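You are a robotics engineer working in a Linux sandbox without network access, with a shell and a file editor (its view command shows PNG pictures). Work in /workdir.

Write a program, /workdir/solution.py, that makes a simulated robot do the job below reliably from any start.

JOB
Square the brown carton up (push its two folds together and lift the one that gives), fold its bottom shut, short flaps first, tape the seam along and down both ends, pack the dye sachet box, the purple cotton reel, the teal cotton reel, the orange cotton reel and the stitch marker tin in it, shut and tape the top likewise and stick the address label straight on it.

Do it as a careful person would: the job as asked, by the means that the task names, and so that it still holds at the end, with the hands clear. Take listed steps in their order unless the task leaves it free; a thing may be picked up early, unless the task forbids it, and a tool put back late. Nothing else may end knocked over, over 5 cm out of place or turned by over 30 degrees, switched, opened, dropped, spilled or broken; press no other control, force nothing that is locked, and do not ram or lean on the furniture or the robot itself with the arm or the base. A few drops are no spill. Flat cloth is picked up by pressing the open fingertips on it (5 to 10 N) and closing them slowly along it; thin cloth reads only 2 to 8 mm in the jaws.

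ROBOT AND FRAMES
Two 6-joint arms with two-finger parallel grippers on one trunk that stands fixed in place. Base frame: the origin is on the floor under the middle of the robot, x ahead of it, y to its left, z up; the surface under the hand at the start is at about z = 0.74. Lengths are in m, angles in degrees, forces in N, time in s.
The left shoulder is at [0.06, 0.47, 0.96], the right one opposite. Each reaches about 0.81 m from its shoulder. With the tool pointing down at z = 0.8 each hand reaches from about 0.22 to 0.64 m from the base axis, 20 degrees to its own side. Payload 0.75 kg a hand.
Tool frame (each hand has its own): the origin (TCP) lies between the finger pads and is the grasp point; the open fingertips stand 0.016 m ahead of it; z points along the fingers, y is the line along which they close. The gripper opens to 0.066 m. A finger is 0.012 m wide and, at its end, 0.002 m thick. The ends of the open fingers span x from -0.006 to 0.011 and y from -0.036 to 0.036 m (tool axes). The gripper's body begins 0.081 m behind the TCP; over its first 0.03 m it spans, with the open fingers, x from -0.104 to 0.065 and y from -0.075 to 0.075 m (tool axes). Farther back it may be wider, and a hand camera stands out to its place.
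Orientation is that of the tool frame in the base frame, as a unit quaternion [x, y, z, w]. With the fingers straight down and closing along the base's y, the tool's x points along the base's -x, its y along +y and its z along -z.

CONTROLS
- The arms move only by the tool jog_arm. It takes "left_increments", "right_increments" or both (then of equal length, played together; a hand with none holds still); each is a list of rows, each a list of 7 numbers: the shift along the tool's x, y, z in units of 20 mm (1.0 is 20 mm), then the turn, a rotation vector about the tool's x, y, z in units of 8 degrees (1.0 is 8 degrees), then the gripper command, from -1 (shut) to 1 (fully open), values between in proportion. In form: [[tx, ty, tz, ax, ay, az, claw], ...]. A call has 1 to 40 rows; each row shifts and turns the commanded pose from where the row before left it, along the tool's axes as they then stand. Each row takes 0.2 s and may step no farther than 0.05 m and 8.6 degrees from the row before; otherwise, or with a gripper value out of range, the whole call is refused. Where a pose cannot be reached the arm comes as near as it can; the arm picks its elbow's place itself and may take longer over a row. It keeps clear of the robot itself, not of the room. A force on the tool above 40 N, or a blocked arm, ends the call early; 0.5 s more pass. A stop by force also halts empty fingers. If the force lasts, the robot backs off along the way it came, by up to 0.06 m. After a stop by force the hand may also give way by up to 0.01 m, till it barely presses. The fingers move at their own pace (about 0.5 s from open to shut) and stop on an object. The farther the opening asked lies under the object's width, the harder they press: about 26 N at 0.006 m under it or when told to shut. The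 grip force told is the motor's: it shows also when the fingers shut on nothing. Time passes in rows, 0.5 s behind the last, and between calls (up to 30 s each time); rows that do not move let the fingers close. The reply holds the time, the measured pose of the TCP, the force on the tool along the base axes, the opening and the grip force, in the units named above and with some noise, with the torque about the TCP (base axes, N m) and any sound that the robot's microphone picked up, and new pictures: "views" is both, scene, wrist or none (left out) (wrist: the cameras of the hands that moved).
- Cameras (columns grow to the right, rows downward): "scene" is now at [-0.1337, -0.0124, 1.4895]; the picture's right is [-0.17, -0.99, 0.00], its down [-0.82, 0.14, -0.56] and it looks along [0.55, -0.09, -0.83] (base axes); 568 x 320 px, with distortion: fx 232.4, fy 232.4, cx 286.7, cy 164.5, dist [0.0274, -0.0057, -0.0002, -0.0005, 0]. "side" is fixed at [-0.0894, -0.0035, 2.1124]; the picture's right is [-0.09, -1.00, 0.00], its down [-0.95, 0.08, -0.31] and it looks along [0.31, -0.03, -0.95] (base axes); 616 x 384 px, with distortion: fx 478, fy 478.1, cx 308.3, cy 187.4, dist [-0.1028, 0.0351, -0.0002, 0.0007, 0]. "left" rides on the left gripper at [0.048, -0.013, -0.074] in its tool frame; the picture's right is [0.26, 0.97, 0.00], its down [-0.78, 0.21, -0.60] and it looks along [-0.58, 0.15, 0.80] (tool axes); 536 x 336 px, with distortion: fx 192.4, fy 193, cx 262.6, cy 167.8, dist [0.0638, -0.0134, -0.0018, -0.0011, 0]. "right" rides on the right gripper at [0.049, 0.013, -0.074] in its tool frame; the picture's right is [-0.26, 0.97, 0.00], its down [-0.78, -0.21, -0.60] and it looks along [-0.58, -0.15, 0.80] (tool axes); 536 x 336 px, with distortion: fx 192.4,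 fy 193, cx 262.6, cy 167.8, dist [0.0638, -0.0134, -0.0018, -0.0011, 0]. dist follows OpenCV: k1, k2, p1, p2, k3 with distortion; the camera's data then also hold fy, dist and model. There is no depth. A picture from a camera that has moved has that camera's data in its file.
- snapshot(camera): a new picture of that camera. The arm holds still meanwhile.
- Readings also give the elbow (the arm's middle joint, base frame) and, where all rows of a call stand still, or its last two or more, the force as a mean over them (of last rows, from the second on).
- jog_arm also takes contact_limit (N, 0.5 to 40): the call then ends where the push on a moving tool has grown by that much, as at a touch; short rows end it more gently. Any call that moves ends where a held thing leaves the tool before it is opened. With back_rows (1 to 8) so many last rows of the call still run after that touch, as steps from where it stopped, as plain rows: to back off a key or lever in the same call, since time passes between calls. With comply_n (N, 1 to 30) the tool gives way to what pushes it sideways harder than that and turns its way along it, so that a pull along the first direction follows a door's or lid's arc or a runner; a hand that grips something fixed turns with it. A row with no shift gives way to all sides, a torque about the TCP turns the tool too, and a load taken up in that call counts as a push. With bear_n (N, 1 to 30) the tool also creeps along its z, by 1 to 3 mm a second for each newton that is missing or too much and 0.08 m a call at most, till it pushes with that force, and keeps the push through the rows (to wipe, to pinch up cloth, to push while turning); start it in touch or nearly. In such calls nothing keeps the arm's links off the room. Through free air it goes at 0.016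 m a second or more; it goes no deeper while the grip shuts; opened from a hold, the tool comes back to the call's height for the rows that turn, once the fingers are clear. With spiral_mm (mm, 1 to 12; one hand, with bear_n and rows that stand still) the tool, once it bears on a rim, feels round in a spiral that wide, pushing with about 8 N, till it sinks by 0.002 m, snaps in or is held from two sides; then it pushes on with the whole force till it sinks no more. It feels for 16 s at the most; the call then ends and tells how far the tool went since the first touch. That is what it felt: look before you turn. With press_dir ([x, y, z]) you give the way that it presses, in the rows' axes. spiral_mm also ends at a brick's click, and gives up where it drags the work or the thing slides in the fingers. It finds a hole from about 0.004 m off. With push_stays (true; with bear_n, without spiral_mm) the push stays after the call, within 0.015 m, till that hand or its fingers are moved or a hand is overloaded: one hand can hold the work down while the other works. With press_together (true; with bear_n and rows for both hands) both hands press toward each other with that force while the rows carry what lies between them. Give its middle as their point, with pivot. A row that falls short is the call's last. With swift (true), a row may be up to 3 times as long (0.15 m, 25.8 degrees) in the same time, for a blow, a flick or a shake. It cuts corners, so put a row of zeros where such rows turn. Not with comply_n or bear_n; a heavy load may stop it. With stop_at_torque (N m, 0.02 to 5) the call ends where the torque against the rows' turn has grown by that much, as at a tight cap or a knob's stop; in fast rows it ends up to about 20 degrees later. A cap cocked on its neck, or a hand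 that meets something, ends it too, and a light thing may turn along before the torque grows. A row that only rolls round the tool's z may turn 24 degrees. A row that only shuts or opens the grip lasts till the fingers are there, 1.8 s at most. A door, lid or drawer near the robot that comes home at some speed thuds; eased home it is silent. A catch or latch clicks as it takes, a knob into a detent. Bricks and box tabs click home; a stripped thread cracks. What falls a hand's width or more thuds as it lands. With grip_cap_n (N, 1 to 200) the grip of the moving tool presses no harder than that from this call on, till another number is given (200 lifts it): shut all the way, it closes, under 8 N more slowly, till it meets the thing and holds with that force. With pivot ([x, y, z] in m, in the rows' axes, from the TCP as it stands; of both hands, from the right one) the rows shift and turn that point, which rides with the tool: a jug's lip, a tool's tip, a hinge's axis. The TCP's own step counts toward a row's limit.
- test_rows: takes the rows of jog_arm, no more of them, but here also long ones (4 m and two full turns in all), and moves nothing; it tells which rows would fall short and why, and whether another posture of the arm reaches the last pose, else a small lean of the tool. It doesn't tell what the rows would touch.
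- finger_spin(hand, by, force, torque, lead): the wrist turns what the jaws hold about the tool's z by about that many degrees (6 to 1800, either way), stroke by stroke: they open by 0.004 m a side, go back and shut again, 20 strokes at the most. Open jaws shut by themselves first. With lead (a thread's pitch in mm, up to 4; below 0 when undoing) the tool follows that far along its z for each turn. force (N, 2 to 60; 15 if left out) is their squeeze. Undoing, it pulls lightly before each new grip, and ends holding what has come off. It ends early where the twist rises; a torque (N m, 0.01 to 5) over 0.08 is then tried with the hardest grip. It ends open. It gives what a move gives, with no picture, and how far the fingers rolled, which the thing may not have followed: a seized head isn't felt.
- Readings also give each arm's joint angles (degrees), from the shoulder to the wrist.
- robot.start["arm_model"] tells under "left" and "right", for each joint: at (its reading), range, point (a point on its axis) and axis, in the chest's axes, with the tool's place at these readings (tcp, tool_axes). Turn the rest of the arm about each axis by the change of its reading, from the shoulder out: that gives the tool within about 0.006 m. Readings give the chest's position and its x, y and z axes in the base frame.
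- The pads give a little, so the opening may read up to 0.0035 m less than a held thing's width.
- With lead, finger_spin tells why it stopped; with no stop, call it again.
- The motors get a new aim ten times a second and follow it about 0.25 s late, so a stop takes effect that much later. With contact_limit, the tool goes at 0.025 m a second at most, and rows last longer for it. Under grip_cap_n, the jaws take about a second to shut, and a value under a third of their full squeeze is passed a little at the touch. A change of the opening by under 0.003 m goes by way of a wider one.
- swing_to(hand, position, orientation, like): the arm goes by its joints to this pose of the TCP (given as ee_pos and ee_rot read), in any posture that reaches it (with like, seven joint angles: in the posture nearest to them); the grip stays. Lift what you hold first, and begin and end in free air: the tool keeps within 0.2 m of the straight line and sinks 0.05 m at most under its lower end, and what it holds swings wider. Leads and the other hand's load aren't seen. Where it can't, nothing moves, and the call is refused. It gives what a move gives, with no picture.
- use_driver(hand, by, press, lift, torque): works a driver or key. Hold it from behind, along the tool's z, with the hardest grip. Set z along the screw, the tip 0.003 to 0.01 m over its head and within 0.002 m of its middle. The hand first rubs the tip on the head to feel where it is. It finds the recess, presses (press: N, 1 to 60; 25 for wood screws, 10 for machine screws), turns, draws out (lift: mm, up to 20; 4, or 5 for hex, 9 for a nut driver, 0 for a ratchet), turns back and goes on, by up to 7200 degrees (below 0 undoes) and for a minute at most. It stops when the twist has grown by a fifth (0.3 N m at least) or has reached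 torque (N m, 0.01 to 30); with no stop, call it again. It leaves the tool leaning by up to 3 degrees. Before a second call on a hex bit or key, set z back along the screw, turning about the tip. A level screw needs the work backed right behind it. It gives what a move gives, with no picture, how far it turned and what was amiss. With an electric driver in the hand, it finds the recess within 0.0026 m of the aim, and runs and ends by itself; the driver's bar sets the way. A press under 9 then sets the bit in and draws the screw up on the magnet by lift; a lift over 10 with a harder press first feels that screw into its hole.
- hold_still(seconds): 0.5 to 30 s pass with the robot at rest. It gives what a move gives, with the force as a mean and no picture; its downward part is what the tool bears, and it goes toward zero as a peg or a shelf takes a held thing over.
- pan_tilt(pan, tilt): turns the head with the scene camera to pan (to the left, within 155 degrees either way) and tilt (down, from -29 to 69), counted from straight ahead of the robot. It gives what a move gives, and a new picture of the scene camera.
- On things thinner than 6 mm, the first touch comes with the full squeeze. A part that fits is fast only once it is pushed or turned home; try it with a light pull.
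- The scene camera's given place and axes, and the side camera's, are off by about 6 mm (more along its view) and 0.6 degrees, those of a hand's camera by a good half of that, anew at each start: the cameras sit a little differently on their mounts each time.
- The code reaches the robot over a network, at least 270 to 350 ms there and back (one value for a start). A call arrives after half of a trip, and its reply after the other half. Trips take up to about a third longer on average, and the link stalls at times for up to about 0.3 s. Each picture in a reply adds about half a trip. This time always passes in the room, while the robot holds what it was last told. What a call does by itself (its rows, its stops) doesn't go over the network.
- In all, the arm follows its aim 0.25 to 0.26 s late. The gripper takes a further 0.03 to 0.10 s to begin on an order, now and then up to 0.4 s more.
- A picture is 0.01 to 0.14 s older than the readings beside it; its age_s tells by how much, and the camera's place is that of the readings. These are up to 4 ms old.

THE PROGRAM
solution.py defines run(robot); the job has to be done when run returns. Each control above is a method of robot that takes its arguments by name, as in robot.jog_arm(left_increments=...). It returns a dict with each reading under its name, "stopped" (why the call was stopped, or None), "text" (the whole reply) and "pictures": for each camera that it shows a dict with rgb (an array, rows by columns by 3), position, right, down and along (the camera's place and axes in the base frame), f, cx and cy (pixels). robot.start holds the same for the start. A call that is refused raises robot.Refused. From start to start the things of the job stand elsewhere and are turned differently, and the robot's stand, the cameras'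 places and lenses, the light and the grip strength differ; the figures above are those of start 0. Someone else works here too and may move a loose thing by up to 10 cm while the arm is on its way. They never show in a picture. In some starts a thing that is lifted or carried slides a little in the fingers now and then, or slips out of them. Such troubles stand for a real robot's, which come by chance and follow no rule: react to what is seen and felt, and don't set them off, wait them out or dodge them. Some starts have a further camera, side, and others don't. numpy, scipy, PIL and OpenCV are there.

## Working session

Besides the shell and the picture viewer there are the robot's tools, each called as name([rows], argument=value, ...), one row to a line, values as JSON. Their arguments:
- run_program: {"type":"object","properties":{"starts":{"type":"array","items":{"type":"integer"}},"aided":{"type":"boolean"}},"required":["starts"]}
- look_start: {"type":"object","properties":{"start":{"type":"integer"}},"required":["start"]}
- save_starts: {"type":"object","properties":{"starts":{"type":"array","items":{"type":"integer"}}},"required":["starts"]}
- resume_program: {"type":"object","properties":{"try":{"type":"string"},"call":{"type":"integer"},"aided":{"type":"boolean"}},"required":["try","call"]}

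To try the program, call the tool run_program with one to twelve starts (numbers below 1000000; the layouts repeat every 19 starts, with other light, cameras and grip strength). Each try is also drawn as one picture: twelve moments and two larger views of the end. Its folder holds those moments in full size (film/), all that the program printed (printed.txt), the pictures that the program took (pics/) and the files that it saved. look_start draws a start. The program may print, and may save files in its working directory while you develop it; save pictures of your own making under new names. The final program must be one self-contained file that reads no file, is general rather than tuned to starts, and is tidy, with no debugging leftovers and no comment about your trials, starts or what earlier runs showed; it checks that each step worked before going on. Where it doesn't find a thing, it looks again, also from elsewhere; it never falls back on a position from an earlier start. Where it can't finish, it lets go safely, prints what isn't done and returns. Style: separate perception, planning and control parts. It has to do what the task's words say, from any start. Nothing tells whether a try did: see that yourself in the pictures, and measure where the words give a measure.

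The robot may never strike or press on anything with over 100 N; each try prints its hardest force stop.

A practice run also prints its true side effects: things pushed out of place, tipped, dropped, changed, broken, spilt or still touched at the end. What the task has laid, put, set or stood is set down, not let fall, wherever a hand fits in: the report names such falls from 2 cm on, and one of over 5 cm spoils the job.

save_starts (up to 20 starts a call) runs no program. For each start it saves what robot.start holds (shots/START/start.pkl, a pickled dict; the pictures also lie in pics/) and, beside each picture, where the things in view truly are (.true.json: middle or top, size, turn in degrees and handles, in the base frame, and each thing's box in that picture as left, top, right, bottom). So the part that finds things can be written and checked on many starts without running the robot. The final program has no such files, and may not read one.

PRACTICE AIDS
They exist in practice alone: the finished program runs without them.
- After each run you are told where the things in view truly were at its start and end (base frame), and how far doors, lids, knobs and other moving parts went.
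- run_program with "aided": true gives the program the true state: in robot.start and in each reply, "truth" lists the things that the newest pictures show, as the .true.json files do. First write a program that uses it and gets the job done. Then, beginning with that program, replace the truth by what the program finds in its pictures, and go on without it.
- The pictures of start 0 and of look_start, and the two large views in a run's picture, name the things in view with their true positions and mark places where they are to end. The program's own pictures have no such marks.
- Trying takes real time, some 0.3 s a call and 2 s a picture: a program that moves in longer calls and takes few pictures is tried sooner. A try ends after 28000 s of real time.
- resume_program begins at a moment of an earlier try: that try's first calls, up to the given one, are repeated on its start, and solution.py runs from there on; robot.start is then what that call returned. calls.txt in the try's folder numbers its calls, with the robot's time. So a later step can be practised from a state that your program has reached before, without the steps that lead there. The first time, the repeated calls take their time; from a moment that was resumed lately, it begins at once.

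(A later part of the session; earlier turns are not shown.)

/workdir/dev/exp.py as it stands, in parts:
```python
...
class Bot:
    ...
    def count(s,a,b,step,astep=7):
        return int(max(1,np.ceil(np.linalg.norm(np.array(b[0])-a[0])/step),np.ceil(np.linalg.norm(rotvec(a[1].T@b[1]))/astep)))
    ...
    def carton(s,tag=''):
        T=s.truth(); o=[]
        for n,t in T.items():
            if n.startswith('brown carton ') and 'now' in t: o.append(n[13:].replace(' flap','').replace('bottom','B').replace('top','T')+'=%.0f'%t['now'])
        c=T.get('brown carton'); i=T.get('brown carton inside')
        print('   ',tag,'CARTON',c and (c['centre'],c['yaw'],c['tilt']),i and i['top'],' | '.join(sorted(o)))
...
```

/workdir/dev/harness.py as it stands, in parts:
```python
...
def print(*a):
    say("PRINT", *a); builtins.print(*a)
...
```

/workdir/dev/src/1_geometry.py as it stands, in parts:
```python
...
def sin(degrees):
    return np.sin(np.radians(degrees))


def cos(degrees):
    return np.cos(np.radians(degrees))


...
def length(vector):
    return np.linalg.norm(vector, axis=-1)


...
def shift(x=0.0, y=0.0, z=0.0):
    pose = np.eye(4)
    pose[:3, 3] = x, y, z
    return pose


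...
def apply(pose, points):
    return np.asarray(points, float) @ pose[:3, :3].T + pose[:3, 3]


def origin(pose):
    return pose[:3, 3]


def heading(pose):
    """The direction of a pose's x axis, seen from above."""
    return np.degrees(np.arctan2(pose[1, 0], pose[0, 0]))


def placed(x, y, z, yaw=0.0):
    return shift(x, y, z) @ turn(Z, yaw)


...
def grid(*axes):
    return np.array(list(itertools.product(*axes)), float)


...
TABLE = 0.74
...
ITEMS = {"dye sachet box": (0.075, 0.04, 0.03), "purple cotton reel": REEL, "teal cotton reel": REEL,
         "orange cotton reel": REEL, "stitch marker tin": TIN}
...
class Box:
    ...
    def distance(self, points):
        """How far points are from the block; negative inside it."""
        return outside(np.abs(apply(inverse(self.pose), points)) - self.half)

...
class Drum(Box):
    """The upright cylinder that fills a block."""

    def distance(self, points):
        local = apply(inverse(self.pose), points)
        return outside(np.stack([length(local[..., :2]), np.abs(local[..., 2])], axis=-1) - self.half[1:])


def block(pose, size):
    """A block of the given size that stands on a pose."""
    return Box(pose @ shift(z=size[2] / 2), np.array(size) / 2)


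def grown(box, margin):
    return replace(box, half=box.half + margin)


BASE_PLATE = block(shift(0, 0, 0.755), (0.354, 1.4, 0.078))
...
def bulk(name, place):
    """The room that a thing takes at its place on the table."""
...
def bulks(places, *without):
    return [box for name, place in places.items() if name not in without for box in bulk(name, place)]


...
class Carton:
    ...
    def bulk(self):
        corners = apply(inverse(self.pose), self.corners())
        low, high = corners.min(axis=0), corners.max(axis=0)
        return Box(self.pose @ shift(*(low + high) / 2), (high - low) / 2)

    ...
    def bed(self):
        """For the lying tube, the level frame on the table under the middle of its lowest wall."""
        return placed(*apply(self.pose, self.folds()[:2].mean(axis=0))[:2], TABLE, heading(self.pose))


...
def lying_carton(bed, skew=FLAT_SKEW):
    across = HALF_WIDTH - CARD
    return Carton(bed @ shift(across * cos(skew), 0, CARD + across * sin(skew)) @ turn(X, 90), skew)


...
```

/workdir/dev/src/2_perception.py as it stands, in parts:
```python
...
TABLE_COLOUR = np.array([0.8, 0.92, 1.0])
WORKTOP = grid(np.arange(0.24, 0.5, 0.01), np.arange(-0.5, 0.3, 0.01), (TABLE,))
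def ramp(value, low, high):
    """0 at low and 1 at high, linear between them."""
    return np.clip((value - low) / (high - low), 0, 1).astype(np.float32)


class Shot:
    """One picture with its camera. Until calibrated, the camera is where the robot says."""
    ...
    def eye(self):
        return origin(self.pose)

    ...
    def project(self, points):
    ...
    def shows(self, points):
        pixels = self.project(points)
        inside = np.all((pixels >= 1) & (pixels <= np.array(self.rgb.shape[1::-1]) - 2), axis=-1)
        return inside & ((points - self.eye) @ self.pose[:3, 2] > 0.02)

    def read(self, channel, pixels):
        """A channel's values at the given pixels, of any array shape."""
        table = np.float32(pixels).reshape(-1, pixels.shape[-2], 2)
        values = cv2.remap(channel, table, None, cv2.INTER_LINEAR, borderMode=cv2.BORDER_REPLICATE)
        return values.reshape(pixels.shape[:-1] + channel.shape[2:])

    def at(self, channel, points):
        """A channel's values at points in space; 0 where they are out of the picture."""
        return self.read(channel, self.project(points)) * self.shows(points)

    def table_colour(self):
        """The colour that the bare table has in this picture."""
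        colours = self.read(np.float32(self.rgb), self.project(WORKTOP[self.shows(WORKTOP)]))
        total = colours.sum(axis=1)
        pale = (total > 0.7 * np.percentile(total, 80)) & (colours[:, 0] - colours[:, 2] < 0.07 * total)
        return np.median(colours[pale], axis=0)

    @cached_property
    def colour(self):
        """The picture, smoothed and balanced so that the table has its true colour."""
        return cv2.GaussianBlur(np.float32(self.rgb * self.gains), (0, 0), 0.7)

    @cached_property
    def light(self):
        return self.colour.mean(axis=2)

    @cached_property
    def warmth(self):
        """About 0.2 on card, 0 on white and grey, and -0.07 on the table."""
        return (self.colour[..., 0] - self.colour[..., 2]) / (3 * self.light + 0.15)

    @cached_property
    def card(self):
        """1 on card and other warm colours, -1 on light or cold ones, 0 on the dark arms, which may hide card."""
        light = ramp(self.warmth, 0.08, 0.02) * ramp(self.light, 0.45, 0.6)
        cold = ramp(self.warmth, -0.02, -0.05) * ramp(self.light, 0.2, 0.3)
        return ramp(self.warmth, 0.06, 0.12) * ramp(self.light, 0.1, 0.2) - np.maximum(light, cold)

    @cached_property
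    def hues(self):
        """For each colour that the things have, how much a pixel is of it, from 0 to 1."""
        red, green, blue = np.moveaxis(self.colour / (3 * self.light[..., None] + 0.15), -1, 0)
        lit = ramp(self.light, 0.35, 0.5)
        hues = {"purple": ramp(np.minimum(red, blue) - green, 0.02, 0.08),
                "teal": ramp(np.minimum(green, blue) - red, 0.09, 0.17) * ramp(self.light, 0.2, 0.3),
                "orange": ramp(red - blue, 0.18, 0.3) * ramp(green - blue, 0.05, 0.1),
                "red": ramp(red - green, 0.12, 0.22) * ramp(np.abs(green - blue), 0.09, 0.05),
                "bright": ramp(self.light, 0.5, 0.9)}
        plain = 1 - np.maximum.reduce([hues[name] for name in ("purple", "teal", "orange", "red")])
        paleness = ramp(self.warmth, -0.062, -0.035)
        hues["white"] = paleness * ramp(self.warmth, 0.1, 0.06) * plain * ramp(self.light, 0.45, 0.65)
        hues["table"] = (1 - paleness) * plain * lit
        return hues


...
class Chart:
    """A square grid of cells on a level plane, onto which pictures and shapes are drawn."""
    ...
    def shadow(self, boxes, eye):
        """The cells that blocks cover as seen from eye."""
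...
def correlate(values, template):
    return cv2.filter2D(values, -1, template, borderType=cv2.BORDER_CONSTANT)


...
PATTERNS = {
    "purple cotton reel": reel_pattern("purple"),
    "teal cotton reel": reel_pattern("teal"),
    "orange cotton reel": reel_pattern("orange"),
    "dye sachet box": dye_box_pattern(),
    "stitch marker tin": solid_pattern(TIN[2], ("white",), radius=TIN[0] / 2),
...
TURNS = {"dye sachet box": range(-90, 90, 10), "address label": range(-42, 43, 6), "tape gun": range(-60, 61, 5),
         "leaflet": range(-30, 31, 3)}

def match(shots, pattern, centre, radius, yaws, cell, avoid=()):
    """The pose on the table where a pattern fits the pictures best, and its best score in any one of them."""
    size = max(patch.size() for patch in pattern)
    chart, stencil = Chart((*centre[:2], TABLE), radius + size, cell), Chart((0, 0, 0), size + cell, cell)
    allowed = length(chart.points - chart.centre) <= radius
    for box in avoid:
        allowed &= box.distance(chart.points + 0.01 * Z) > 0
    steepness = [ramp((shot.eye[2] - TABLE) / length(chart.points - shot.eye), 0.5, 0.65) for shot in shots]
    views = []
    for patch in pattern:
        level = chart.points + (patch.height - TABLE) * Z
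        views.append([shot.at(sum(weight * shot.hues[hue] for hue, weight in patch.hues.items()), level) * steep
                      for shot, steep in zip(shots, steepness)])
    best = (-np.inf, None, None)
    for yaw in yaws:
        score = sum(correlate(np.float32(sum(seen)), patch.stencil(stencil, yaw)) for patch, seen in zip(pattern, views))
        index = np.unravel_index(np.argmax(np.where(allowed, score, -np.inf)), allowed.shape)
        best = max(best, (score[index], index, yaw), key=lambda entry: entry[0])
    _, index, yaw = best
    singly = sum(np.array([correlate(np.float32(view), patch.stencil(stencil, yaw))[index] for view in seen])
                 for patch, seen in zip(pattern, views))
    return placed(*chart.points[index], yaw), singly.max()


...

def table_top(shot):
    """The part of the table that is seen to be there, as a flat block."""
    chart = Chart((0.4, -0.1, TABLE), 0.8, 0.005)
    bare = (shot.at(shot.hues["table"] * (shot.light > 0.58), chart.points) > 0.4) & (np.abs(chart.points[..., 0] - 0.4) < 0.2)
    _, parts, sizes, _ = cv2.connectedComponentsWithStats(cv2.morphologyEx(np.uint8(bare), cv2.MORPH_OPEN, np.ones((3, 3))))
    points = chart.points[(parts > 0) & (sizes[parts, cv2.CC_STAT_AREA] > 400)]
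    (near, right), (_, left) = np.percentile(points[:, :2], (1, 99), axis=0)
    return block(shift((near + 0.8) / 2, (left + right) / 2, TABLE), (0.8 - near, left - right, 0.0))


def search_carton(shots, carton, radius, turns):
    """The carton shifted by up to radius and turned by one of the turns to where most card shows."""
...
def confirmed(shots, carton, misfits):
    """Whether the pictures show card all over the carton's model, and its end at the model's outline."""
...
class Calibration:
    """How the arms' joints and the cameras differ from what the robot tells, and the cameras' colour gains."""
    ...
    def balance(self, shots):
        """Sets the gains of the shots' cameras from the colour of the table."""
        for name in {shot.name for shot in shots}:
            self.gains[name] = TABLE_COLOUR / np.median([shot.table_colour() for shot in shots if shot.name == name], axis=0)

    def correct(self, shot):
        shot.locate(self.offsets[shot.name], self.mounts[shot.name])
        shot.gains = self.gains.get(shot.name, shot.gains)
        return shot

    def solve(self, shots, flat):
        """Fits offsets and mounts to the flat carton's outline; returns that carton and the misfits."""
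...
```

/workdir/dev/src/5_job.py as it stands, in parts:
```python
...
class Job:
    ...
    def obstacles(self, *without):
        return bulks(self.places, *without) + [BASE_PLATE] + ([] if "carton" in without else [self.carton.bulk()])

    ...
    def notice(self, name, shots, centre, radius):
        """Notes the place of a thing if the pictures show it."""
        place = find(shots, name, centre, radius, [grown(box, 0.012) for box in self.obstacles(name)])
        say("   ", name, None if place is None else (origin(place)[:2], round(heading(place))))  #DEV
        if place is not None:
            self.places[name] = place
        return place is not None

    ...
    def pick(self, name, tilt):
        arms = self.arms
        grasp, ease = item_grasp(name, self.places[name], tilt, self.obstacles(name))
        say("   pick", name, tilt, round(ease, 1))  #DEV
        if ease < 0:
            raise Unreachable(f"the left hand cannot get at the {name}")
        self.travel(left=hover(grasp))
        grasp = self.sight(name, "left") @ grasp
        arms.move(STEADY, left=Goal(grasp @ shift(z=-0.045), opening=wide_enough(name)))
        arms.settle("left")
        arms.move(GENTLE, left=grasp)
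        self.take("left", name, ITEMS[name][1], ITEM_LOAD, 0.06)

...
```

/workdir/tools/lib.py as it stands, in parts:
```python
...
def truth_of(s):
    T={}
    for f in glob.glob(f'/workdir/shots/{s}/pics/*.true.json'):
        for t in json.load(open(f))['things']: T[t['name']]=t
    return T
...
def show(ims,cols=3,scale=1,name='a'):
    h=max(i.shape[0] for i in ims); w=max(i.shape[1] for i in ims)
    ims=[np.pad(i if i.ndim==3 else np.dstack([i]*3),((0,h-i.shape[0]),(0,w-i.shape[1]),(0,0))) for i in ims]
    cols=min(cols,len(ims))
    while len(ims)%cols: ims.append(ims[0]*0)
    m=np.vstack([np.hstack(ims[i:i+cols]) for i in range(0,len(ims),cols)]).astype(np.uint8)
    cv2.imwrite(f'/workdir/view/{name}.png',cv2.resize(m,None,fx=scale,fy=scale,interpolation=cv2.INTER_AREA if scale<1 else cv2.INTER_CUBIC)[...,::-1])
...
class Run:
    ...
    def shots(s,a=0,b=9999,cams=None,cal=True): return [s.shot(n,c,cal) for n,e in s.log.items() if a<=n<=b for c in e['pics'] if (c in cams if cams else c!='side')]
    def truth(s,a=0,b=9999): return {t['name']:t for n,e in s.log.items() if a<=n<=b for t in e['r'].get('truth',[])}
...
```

```bash
cd /workdir; cat > /tmp/t.py <<'E'
exec(open('/workdir/tools/lib.py').read())
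rows=[]; pics={}
for s in range(79):
    st=pickle.load(open(f'shots/{s}/start.pkl','rb')); T=truth_of(s); c=T['brown carton']; bed=placed(*c['centre'][:2],TABLE,c['yaw'])
    P=apply(bed,grid(np.linspace(-0.08,0.23,24),np.linspace(-0.1,0.1,16),(0.007,)))
    for cam in ('scene','left','right'):
        sh=Shot(cam,st['pictures'][cam]); tc=sh.table_colour(); sh.gains=TABLE_COLOUR/tc
        Q=P[sh.shows(P)]
        if len(Q)<20: continue
        w=sh.read(sh.warmth,sh.project(Q)); l=sh.read(sh.light,sh.project(Q)); k=(l>0.4)&(w>0.0)
        if k.sum()<15: continue
        cc=np.median(sh.read(np.float32(sh.rgb),sh.project(Q))[k],axis=0)
        rows.append((np.median(w[k]),s,cam,np.percentile(w[k],[10,90]).round(2),(tc).round().astype(int),cc.round().astype(int))); pics[s,cam]=sh
rows.sort(key=lambda r:r[0])
for r in rows[:10]+rows[len(rows)//2:][:2]+rows[-6:]: print('%.3f'%r[0],*r[1:])
print(np.percentile([r[0] for r in rows],[5,25,50,75,95]))
for cam in ('scene','left','right'): print(cam,np.percentile([r[0] for r in rows if r[2]==cam],[0,5,25,50,75,95,100]))
show([cv2.resize(pics[r[1],r[2]].rgb,(400,250)) for r in rows[:8]+rows[-4:]],4)
E
python3 /tmp/t.py
```

```text
Traceback (most recent call last):
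  File "/tmp/t.py", line 4, in <module>
    st=pickle.load(open(f'shots/{s}/start.pkl','rb')); T=truth_of(s); c=T['brown carton']; bed=placed(*c['centre'][:2],TABLE,c['yaw'])
                                                                        ~^^^^^^^^^^^^^^^^
KeyError: 'brown carton'
```

View /workdir/view/a.png

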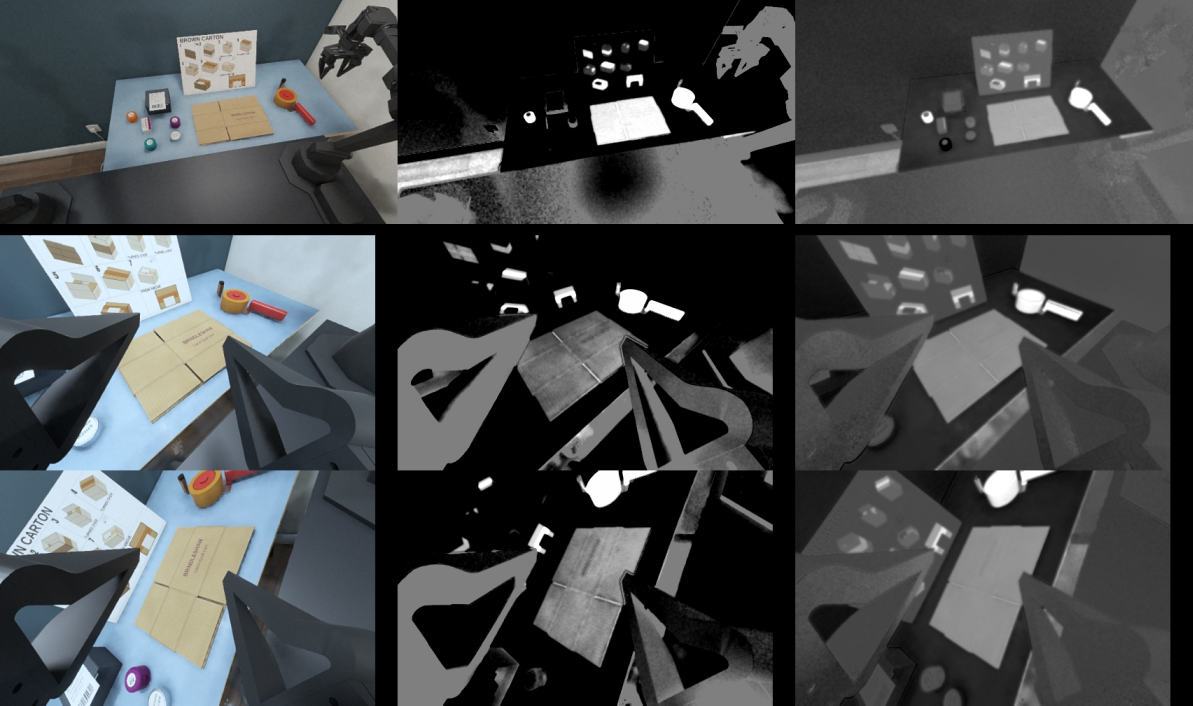

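```bash
cd /workdir; sed -i "s/T=truth_of(s); c=T\['brown carton'\]; bed=placed(\*c\['centre'\]\[:2\],TABLE,c\['yaw'\])/bed=pickle.load(open('dev\/layouts.pkl','rb'))[s%19]['bed']/" /tmp/t.py; python3 /tmp/t.py; python3 -c "
import json
for s in (0,19,38,57):
    print(s,[(t['name'][:6],t['centre'][:2]) for t in json.load(open(f'/workdir/shots/{s}/pics/000_side.true.json'))['things'] if 'reel' in t['name']])"
```

```text
0.070 27 scene [0.03 0.1 ] [199 215 227] [203 183 147]
0.079 62 scene [0.05 0.1 ] [191 216 235] [188 175 143]
0.087 1 scene [0.07 0.11] [194 209 212] [224 200 146]
0.091 6 scene [0.07 0.14] [203 220 224] [232 205 149]
0.092 60 scene [0.05 0.12] [203 216 228] [225 197 150]
0.094 65 scene [0.08 0.12] [173 190 197] [198 176 133]
0.094 77 scene [0.08 0.11] [205 215 220] [241 206 151]
0.094 4 scene [0.08 0.13] [208 236 252] [240 217 171]
0.096 44 scene [0.08 0.14] [188 210 218] [215 190 144]
0.096 68 left [0.09 0.13] [183 203 215] [217 193 148]
0.139 68 right [0.13 0.16] [177 200 212] [216 182 131]
0.139 63 left [0.12 0.15] [182 215 236] [203 176 132]
0.176 75 right [0.17 0.19] [160 179 193] [174 138  93]
0.177 42 right [0.16 0.19] [159 177 186] [143 110  72]
0.177 47 right [0.17 0.19] [149 165 181] [165 128  89]
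0.177 41 right [0.16 0.19] [140 165 184] [144 120  83]
0.179 35 right [0.15 0.19] [155 179 188] [143 115  75]
0.183 25 right [0.17 0.2 ] [132 151 166] [128 101  69]
[0.1005 0.1232 0.1385 0.1513 0.1702]
scene [0.0704 0.0915 0.11   0.1226 0.1373 0.1558 0.17  ]
left [0.0962 0.111  0.1247 0.1368 0.1453 0.1585 0.167 ]
right [0.1113 0.1265 0.1432 0.1509 0.1667 0.1769 0.1829]
0 [('purple', [0.33, 0.113]), ('teal c', [0.291, 0.198]), ('orange', [0.391, 0.032])]
19 [('purple', [0.33, 0.113]), ('teal c', [0.291, 0.198]), ('orange', [0.391, 0.032])]
38 [('purple', [0.33, 0.113]), ('teal c', [0.291, 0.198]), ('orange', [0.391, 0.032])]
57 [('purple', [0.33, 0.113]), ('teal c', [0.291, 0.198]), ('orange', [0.391, 0.032])]
```

View /workdir/view/a.png

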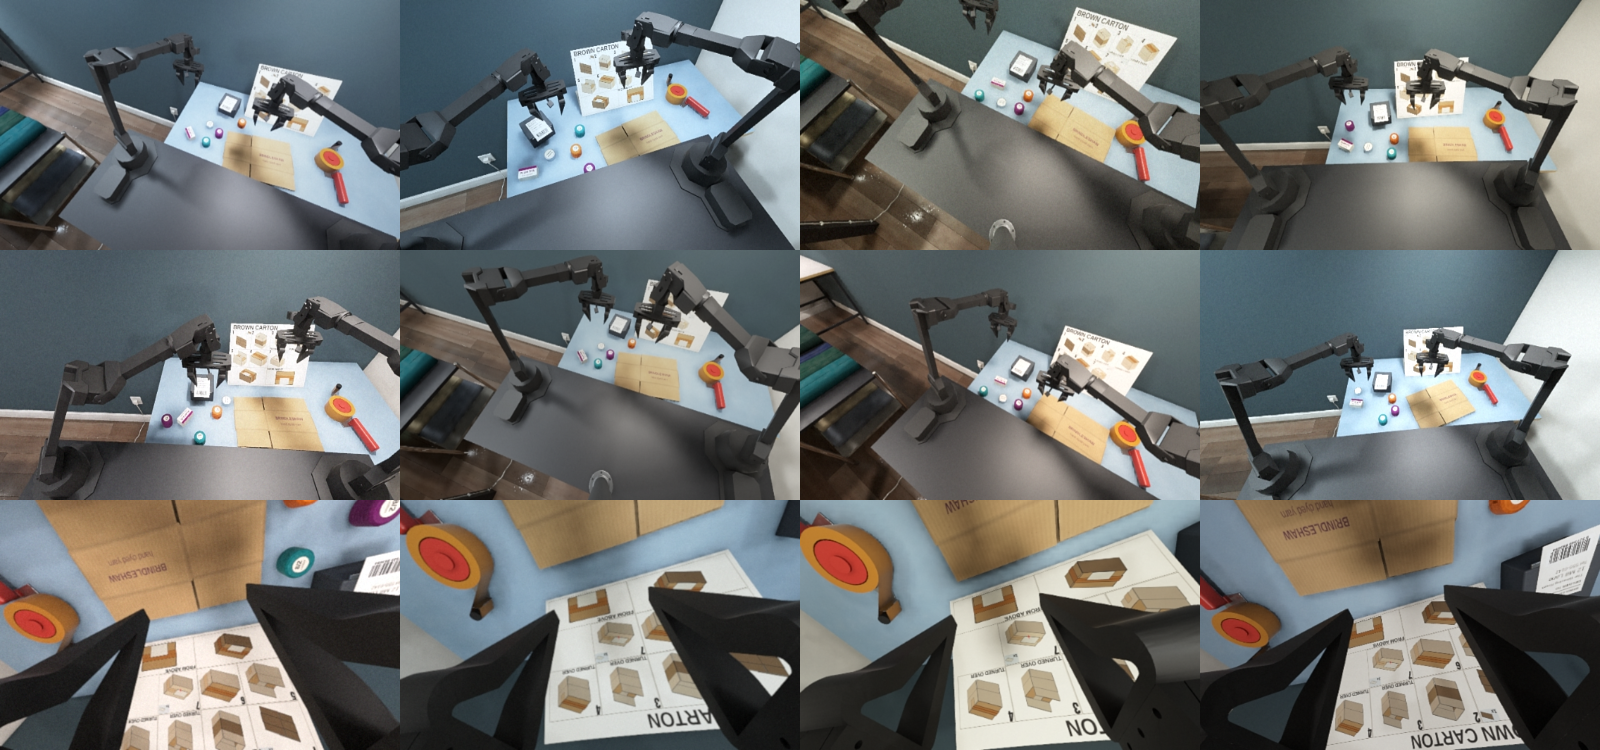

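```bash
cd /workdir; cat > /tmp/t.py <<'E'
exec(open('/workdir/tools/lib.py').read())
L=pickle.load(open('dev/layouts.pkl','rb')); D=[]
for s in range(79):
    st=pickle.load(open(f'shots/{s}/start.pkl','rb')); bed=L[s%19]['bed']
    P=apply(bed,grid(np.linspace(-0.08,0.23,24),np.linspace(-0.1,0.1,16),(0.007,)))
    for cam in ('scene','left','right'):
        sh=Shot(cam,st['pictures'][cam]); tc=sh.table_colour(); sh.gains=TABLE_COLOUR/tc
        Q=P[sh.shows(P)]
        if len(Q)<20: continue
        w=sh.read(sh.warmth,sh.project(Q)); l=sh.read(sh.light,sh.project(Q)); k=(l>0.4)&(w>0.0)
        if k.sum()<40: continue
        c=sh.read(cv2.GaussianBlur(np.float32(sh.rgb),(0,0),1),sh.project(Q))[k]; o=np.argsort(c.sum(1)); n=len(o)
        D.append((s,cam,tc,np.median(c[o[n//10:n//3]],axis=0),np.median(c[o[2*n//3:]],axis=0)))
pickle.dump(D,open('/tmp/D.pkl','wb'))
T,C1,C2=(np.array([d[i] for d in D]) for i in (2,3,4))
knots=np.array([30,60,90,120,150,180,200,220,235,255.])
def g(x,v): return np.interp(v,knots,np.r_[0,np.cumsum(np.exp(x))])
def feats(x):
    t,a,b=g(x,T),g(x,C1),g(x,C2); return (a[:,0]-a[:,2]-t[:,0]+t[:,2]),(b[:,0]-b[:,2]-t[:,0]+t[:,2])
def res(x):
    a,b=feats(x); return np.r_[a-1,b-1,0.3*np.diff(x-np.log(np.diff(knots)),2)]
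x0=np.log(np.diff(np.log(knots))); a,b=feats(x0); print('log',np.percentile(np.r_[a,b]/np.median(np.r_[a,b]),[0,2,10,90,98,100]))
r=least_squares(res,x0+0.5,loss='soft_l1',f_scale=0.1); a,b=feats(r.x); print('fit',np.percentile(np.r_[a,b],[0,2,10,90,98,100])); print('slope*v',(np.exp(r.x)/np.diff(knots)*(knots[1:]+knots[:-1])/2).round(2))
print('dark vs bright in one picture',np.std(a-b))
m=(a+b)/2; S=np.array([d[0] for d in D]); print('within start',np.mean([np.std(m[S==s],ddof=1) for s in set(S) if (S==s).sum()>1]),'all',m.std())
for k in (0.5,0.7,0.8,0.9,0.95):
    def G(v): y=(v/255)**2.2; return np.log(y/(1-k*y))
    f=np.r_[[G(c[:,0])-G(c[:,2])-G(T[:,0])+G(T[:,2]) for c in (C1,C2)]].ravel(); print(k,np.median(f).round(2),np.percentile(f/np.median(f),[0,2,10,90,98,100]))
E
python3 /tmp/t.py
```

```text
log [0.5118 0.7138 0.8259 1.1341 1.2318 1.322 ]
fit [0.6421 0.8057 0.9097 1.075  1.1276 1.1564]
slope*v [0.81 1.05 1.17 1.31 1.45 1.65 1.92 1.84 1.99]
dark vs bright in one picture 0.038064937095601284
within start 0.058048334863093826 all 0.06959229845160653
0.5 1.88 [0.6022 0.7912 0.8882 1.0791 1.11   1.1373]
0.7 2.07 [0.669  0.8192 0.9169 1.0918 1.1641 1.3043]
0.8 2.2 [0.7134 0.8267 0.9183 1.1258 1.2315 1.4382]
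0.9 2.33 [0.7366 0.8297 0.9081 1.1787 1.349  1.6638]
0.95 2.4 [0.7355 0.8248 0.8988 1.2264 1.4684 1.9198]
```

```bash
cd /workdir; cat > /tmp/t.py <<'E'
exec(open('/workdir/tools/lib.py').read())
import warnings; warnings.simplefilter('ignore')
for r in ('063_start15','063_start10','063_start3','063_start0'):
    R=Run(r)
    for cam in ('left','right','scene'):
        o=[]
        for s in R.shots(0,999,[cam],cal=r!='063_start10'):
            try: t=s.table_colour(); o.append('%d/%d'%(t[2],s.rgb.mean()))
            except Exception: pass
        print(r[-2:],cam,' '.join(o[:24]))
E
python3 /tmp/t.py
```

```text
15 left 171/96 162/83 183/114 172/95 177/83 189/87 169/93 171/92 172/72 149/82 153/86 152/87 160/87 164/68 145/71 165/81 184/72 180/92 181/74 180/82 149/68 126/72
15 right 198/101 188/108 187/86 182/103 177/96 175/102 176/82 189/108 195/96 150/94 155/87 138/74 167/79 167/76 181/106 177/59 192/61 184/57 211/76 202/66 188/63 191/68 178/87 187/74
15 scene 188/95 183/91 163/89 163/87 172/85 169/87 178/87 160/86 181/90 175/87 153/88 174/87 157/88
10 left 208/127 223/116 200/126 196/114 222/106 171/120 205/122 197/97 210/102 226/102 230/104 213/134 232/105 217/104 225/123 176/123 232/106 216/103 246/135 192/126 218/99 228/110 196/123 232/106
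10 right 221/119 216/125 201/120 214/130 205/114 209/118 209/119 214/114 197/107
10 scene 173/94 168/89
t3 left 177/113 199/111 203/109 198/110 222/120 199/113 196/104 202/120 189/99 191/102 199/101 180/105 185/107 208/116 198/124 198/104
t3 right 179/96 185/95 202/112 201/121 173/93 200/111 192/111 199/112 186/107
t3 scene 224/118 216/112 201/107
t0 left 204/107 190/102 201/109 195/101 214/122 189/116 190/110 176/104 201/99 202/115 193/119 200/121
t0 right 209/122 212/118 195/112 222/117 214/121 211/117 196/102 219/111 214/105
t0 scene 217/106 214/104
```

```bash
cd /workdir; python3 - <<'E'
p='dev/src/2_perception.py'; s=open(p).read()
old=s[s.index('    def table_colour(self):'):s.index('    @cached_property\n    def light')]
new='''    @cached_property
    def untoned(self):
        """The picture, smoothed, with the camera's flattening of bright colours undone."""
        linear = (np.float32(self.rgb) / 255)**2.2
        return cv2.GaussianBlur((linear / (1 - 0.65 * linear))**(1 / 2.2), (0, 0), 0.7)

    def worktop(self):
        """The colours seen where the table's top is."""
        points = WORKTOP[self.shows(WORKTOP)]
        return self.read(self.untoned, self.project(points)) if len(points) else np.zeros((0, 3))

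    def table_colour(self):
        """The colour that the bare table has in this picture."""
        colours = self.worktop()
        total = colours.sum(axis=1)
        pale = (total > 0.7 * np.percentile(total, 80)) & (colours[:, 0] - colours[:, 2] < 0.07 * total)
        return np.median(colours[pale], axis=0)

    @cached_property
    def colour(self):
        """The picture, balanced and exposed so that the table has its true colour."""
        colours = self.worktop() * self.gains / TABLE_COLOUR
        exposures = colours.mean(axis=1)
        table = (np.ptp(colours, axis=1) < 0.12 * exposures) & (exposures > 0.5)
        exposure = np.median(exposures[table]) if table.sum() > 60 else 1.0
        return np.float32(self.untoned * self.gains / exposure)

'''
s=s.replace(old,new); open(p,'w').write(s)
E
cat >> tools/lib.py <<'E'
def recalibrate(R):
    """Calibration from the run's survey pictures with the present code."""
    n=R.marks[1]['n'] if 1 in R.marks else 43; S=R.shots(0,min(n,43),cal=False); C=Calibration(); C.balance(S[:1])
    flat=search_carton([C.correct(S[0])],lying_carton(placed(0.35,-0.1,TABLE,-90)),0.25,range(-40,41,4))
    S=R.shots(0,min(n,43),cal=False); C.balance(S); carton,m=C.solve(S,flat); R.job.calibration=C; return carton,S,m
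E
cat > /tmp/t.py <<'E'
exec(open('/workdir/tools/lib.py').read())
from collections import defaultdict
F=defaultdict(list)
def ring(c,r,z): return np.array([[c[0]+r*cos(a),c[1]+r*sin(a),z] for a in range(0,360,20)])
for r in ('063_start15','063_start10','063_start3','063_start0'):
    R=Run(r); carton,S,m=recalibrate(R); confirmed(S,carton,m); T=R.truth(0,43); off=np.r_[(origin(carton.bed())-R.truth(0,3).get('brown carton',T['brown carton'])['centre'])[:2],0]; print(r,off)
    for s in S:
        if s.name=='scene': continue
        pts={'card':apply(carton.bed(),grid(np.linspace(-0.09,0.24,12),np.linspace(-0.11,0.11,8),(0.007,))),'table':apply(carton.bed(),grid((-0.125,0.28),np.linspace(-0.1,0.1,12),(0,)))}
        for n in ITEMS:
            if n not in T: continue
            c=np.array(T[n]['centre'])+off
            if 'reel' in n: pts[n[:4]]=ring(c,0.02,TABLE+0.042); pts['lbl']=ring(c,0.011,TABLE+0.042)
            elif 'tin' in n: pts['tin']=ring(c,0.018,TABLE+0.026)
        if 'address label' in T: pts['label']=ring(np.array(T['address label']['centre'])+off,0.032,0.815)
        for n,P in pts.items():
            P=P[s.shows(P)&(length(P-s.eye)<0.42)]
            if len(P)<10: continue
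            c=s.read(s.colour,s.project(P)); k=c.mean(1)>(0.18 if n in('purp','teal') else 0.4)
            if k.mean()<0.8: continue
            c=np.median(c[k],axis=0); l=c.mean(); R_,G,B=c/(3*l+0.15); F[n].append([l,R_-B,min(R_,B)-G,min(G,B)-R_,G-B,R_-G])
print('light warmth purple teal g-b r-g')
for n,v in F.items(): v=np.array(v); print(n,len(v),*['[%.2f %.2f %.2f]'%tuple(np.percentile(v[:,i],[3,50,97])) for i in range(6)])
E
python3 /tmp/t.py
```

```text
      confirm 5.430857043550043e-06 2701 1.0
063_start15 [-0.0039 -0.002   0.    ]
      confirm 0.00013884415021826301 2751 1.0
063_start10 [ 0.0003 -0.      0.    ]
      confirm 2.1967159097149763e-05 2552 0.9996083039561301
063_start3 [0.0071 0.0003 0.    ]
      confirm 6.637278273422678e-05 2329 1.0
063_start0 [-0.001   0.0012  0.    ]
light warmth purple teal g-b r-g
card 61 [0.73 0.79 0.86] [0.18 0.20 0.23] [-0.12 -0.11 -0.10] [-0.23 -0.20 -0.18] [0.10 0.11 0.12] [0.07 0.09 0.12]
teal 8 [0.26 0.42 0.50] [-0.28 -0.28 -0.06] [-0.28 -0.27 -0.07] [0.06 0.26 0.28] [-0.01 -0.01 0.01] [-0.28 -0.27 -0.07]
table 25 [0.78 0.95 1.02] [-0.08 -0.07 -0.06] [-0.05 -0.04 -0.04] [0.04 0.04 0.05] [-0.03 -0.03 -0.02] [-0.05 -0.04 -0.04]
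label 6 [1.07 1.38 1.47] [0.00 0.01 0.03] [-0.01 -0.01 -0.00] [-0.03 -0.01 -0.00] [0.00 0.01 0.01] [-0.00 0.01 0.01]
purp 9 [0.30 0.47 0.51] [0.02 0.06 0.07] [0.06 0.18 0.19] [-0.25 -0.24 -0.09] [-0.19 -0.18 -0.06] [0.09 0.24 0.25]
lbl 16 [1.20 1.29 1.37] [0.05 0.08 0.10] [-0.05 -0.03 -0.02] [-0.10 -0.08 -0.05] [0.02 0.03 0.05] [0.02 0.04 0.06]
oran 15 [0.58 0.66 0.70] [0.42 0.45 0.47] [-0.18 -0.17 -0.16] [-0.47 -0.45 -0.42] [0.16 0.17 0.18] [0.25 0.28 0.30]
tin 13 [1.12 1.29 1.37] [0.00 0.03 0.03] [-0.03 -0.02 -0.01] [-0.03 -0.03 -0.00] [0.01 0.02 0.03] [-0.01 0.01 0.01]
```

```bash
cd /workdir; python3 - <<'E'
p='dev/src/2_perception.py'; s=open(p).read()
s=s.replace("light = ramp(self.warmth, 0.08, 0.02) * ramp(self.light, 0.45, 0.6)","light = ramp(self.warmth, 0.1, 0.05) * ramp(self.light, 0.45, 0.6)")
s=s.replace("return ramp(self.warmth, 0.06, 0.12) * ramp(self.light, 0.1, 0.2)","return ramp(self.warmth, 0.075, 0.13) * ramp(self.light, 0.1, 0.2)")
s=s.replace('''"purple": ramp(np.minimum(red, blue) - green, 0.02, 0.08),''','''"purple": ramp(np.minimum(red, blue) - green, 0.03, 0.1),''')
s=s.replace('''ramp(np.minimum(green, blue) - red, 0.09, 0.17) * ramp(self.light, 0.2, 0.3),''','''ramp(np.minimum(green, blue) - red, 0.1, 0.19) * ramp(self.light, 0.15, 0.25),''')
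s=s.replace('''ramp(red - blue, 0.18, 0.3) * ramp(green - blue, 0.05, 0.1),''','''ramp(red - blue, 0.25, 0.33) * ramp(green - blue, 0.06, 0.12),''')
s=s.replace('''ramp(red - green, 0.12, 0.22) * ramp(np.abs(green - blue), 0.09, 0.05),''','''ramp(red - green, 0.15, 0.27) * ramp(np.abs(green - blue), 0.1, 0.06),''')
s=s.replace('''"bright": ramp(self.light, 0.5, 0.9)}''','''"bright": ramp(self.light, 0.5, 1.0)}''')
s=s.replace('''paleness = ramp(self.warmth, -0.062, -0.035)''','''paleness = ramp(self.warmth, -0.055, -0.02)''')
s=s.replace('''paleness * ramp(self.warmth, 0.1, 0.06) * plain * ramp(self.light, 0.45, 0.65)''','''paleness * ramp(self.warmth, 0.15, 0.11) * plain * ramp(self.light, 0.5, 0.75)''')
old=s[s.index('def match('):s.index('def table_top')]
new='''def match(shots, pattern, centre, radius, yaws, cell, others=()):
    """The pose on the table where a pattern fits the pictures best, and its best score in any one of them.

    What the pictures show of the other things does not count.
    """
    size = max(patch.size() for patch in pattern)
    charts = {patch.height: Chart((*centre[:2], patch.height), radius + size, cell) for patch in pattern}
    chart, stencil = Chart((*centre[:2], TABLE), radius + size, cell), Chart((0, 0, 0), size + cell, cell)
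    allowed = length(chart.points - chart.centre) <= radius
    for box in others:
        allowed &= box.distance(chart.points + 0.01 * Z) > 0.012
    steepness = [ramp((shot.eye[2] - TABLE) / length(chart.points - shot.eye), 0.5, 0.65) for shot in shots]
    worth = {height: [steep * (1 - level.shadow(others, shot.eye)) for shot, steep in zip(shots, steepness)]
             for height, level in charts.items()}
    views = [[shot.at(sum(weight * shot.hues[hue] for hue, weight in patch.hues.items()), charts[patch.height].points) * share
              for shot, share in zip(shots, worth[patch.height])] for patch in pattern]
    best = (-np.inf, (0, 0), 0)
    for yaw in yaws:
        score = sum(correlate(np.float32(sum(seen)), patch.stencil(stencil, yaw)) for patch, seen in zip(pattern, views))
        index = np.unravel_index(np.argmax(np.where(allowed, score, -np.inf)), allowed.shape)
        best = max(best, (score[index], index, yaw), key=lambda entry: entry[0])
    _, index, yaw = best
    singly = sum(np.array([correlate(np.float32(view), patch.stencil(stencil, yaw))[index] for view in seen])
                 for patch, seen in zip(pattern, views))
    return placed(*chart.points[index], yaw), singly.max() * allowed[index]


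def find(shots, name, centre, radius, others=()):
    """Where the named thing stands within radius of centre, among the blocks of other things; None if it does not show."""
    yaws = TURNS.get(name, (0,))
    pose, _ = match(shots, PATTERNS[name], centre, radius, yaws, 0.004, others)
    yaws = heading(pose) + np.linspace(-0.75, 0.75, 7) * (yaws[1] - yaws[0]) if name in TURNS else yaws
    pose, score = match(shots, PATTERNS[name], origin(pose), 0.008, yaws, 0.001 if name != "leaflet" else 0.003, others)
    find.score, find.pose = score, pose  #DEV
    return pose if score > 0.35 else None


'''
s=s.replace(old,new); open(p,'w').write(s)
p='dev/src/1_geometry.py'; s=open(p).read()
s=s.replace('''    """The upright cylinder that fills a block."""
''','''    """The upright cylinder that fills a block."""

    def corners(self):
        return apply(self.pose, [(cos(angle), sin(angle), end) for angle in range(0, 360, 30) for end in (-1, 1)] * self.half)
''')
open(p,'w').write(s)
p='dev/src/5_job.py'; s=open(p).read()
s=s.replace("[grown(box, 0.012) for box in self.obstacles(name)])","self.obstacles(name))")
s=s.replace('''None if place is None else (origin(place)[:2], round(heading(place))))''','''None if place is None else (origin(place)[:2].round(3).tolist(), round(heading(place))), "%.2f" % find.score)''')
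open(p,'w').write(s)
E
cat > tools/evfind.py <<'E'
# evfind.py runs... : true and false scores of find() on recorded wrist pictures
exec(open('/workdir/tools/lib.py').read())
from collections import defaultdict
say=lambda *a:None
TP=defaultdict(list); FP=defaultdict(list); ER=defaultdict(list); L=pickle.load(open('/workdir/dev/layouts.pkl','rb'))
for r in sys.argv[1:]:
    R=Run(r); carton,S,m=recalibrate(R); st=int(R.name.split('start')[1])%19; T0=truth_of(st); c=R.truth(0,43).get('brown carton'); off=np.r_[(origin(carton.bed())-c['centre'])[:2],0]
    end=R.marks[3]['n'] if 3 in R.marks else 999
    for s in R.shots(0,end,['left','scene']):
        T=dict(T0,**R.truth(0,s.n)); now=R.truth(s.n,s.n); P=dict(L[st]['places']); P['address label']=shift(*off)@P['address label']
        for n in ITEMS: P[n]=placed(*(np.array(T[n]['centre'])+off)[:2],TABLE,T[n]['yaw'] if n in TURNS else 0)
        for n in list(ITEMS)+['address label']:
            oth=bulks(P,n)+[BASE_PLATE,carton.bulk()]; p=origin(P[n])
            if n in now and s.shows(p[None])[0] and (s.name=='scene' or length((p-s.eye)[:2])<0.13):
                find([s],n,p,0.015,oth); TP[n,s.name].append((round(find.score,2),R.name[-2:],s.n)); ER[n,s.name].append(1000*length(origin(find.pose)-p)*(find.score>0.6))
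            if s.name=='left' and (s.n>43 or s.n%4==0):
                for known in (1,0):
                    o=(bulks(P) if known else bulk(n,P[n])+bulk('leaflet',P['leaflet'])+bulk('address label',P['address label']))+[BASE_PLATE,carton.bulk()]
                    find([s],n,s.eye,0.16,[grown(b,0.003) for b in o]); FP[n,known].append((round(float(find.score),2),R.name[-2:],s.n))
for k,v in TP.items(): print('true',k[0][:6],k[1],len(v),np.percentile([x[0] for x in v],[0,10,25,50,100]).round(2),'err %.0f'%max(ER[k]),[x[1:] for x in sorted(v)[:3]])
for k,v in FP.items(): print('false',k[0][:6],'known' if k[1] else 'unknown',sorted(v)[::-1][:3])
E
python3 tools/evfind.py 063_start15 063_start10 063_start3 063_start0
```

```text
true dye sa scene 10 [0.56 0.56 0.61 0.69 0.8 ] err 4 [('t0', 4), ('t0', 5), ('t3', 105)]
true purple scene 10 [0.8  0.8  0.81 0.87 0.89] err 5 [('10', 4), ('10', 5), ('t0', 4)]
true teal c scene 10 [0.45 0.5  0.52 0.59 0.69] err 5 [('t3', 105), ('t3', 4), ('t3', 5)]
true orange scene 10 [0.04 0.49 0.56 0.62 0.64] err 6 [('t3', 105), ('t0', 4), ('t0', 5)]
true stitch scene 10 [0.49 0.51 0.52 0.53 0.6 ] err 1 [('t3', 105), ('t0', 4), ('t0', 5)]
true addres scene 10 [0.47 0.73 0.79 0.82 0.83] err 3 [('t3', 105), ('15', 57), ('t3', 4)]
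true teal c left 15 [0.22 0.48 0.88 0.89 0.92] err 2 [('t3', 19), ('t3', 13), ('t3', 15)]
true purple left 18 [0.52 0.54 0.57 0.94 0.98] err 2 [('10', 19), ('t3', 45), ('10', 85)]
true dye sa left 16 [0.1  0.11 0.13 0.63 0.91] err 3 [('10', 67), ('10', 73), ('10', 51)]
true stitch left 17 [0.09 0.37 0.68 0.75 0.89] err 4 [('t3', 7), ('10', 17), ('10', 19)]
true orange left 21 [0.21 0.33 0.43 0.87 0.91] err 3 [('t3', 21), ('10', 77), ('10', 55)]
true addres left 7 [0.23 0.56 0.78 0.79 0.79] err 3 [('t3', 90), ('t0', 70), ('10', 55)]
false dye sa known [(0.2, '10', 89), (0.2, '10', 81), (0.2, '10', 73)]
false dye sa unknown [(0.87, '10', 49), (0.86, '15', 52), (0.86, '10', 91)]
false purple known [(0.12, 't3', 58), (0.12, 't3', 45), (0.12, '10', 89)]
false purple unknown [(0.35, '10', 75), (0.35, '10', 53), (0.34, 't0', 56)]
false teal c known [(0.12, 't3', 58), (0.12, 't3', 45), (0.12, '10', 89)]
false teal c unknown [(0.35, 't0', 45), (0.34, 't0', 56), (0.33, '10', 89)]
false orange known [(0.12, 't3', 58), (0.12, 't3', 45), (0.12, '10', 89)]
false orange unknown [(0.35, 't0', 45), (0.33, '10', 87), (0.33, '10', 83)]
false stitch known [(0.19, '10', 81), (0.19, '10', 67), (0.19, '10', 51)]
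false stitch unknown [(0.63, '10', 47), (0.63, '10', 45), (0.59, '15', 45)]
false addres known [(0.1, '10', 89), (0.1, '10', 81), (0.1, '10', 73)]
false addres unknown [(0.1, '10', 89), (0.1, '10', 81), (0.1, '10', 73)]
```

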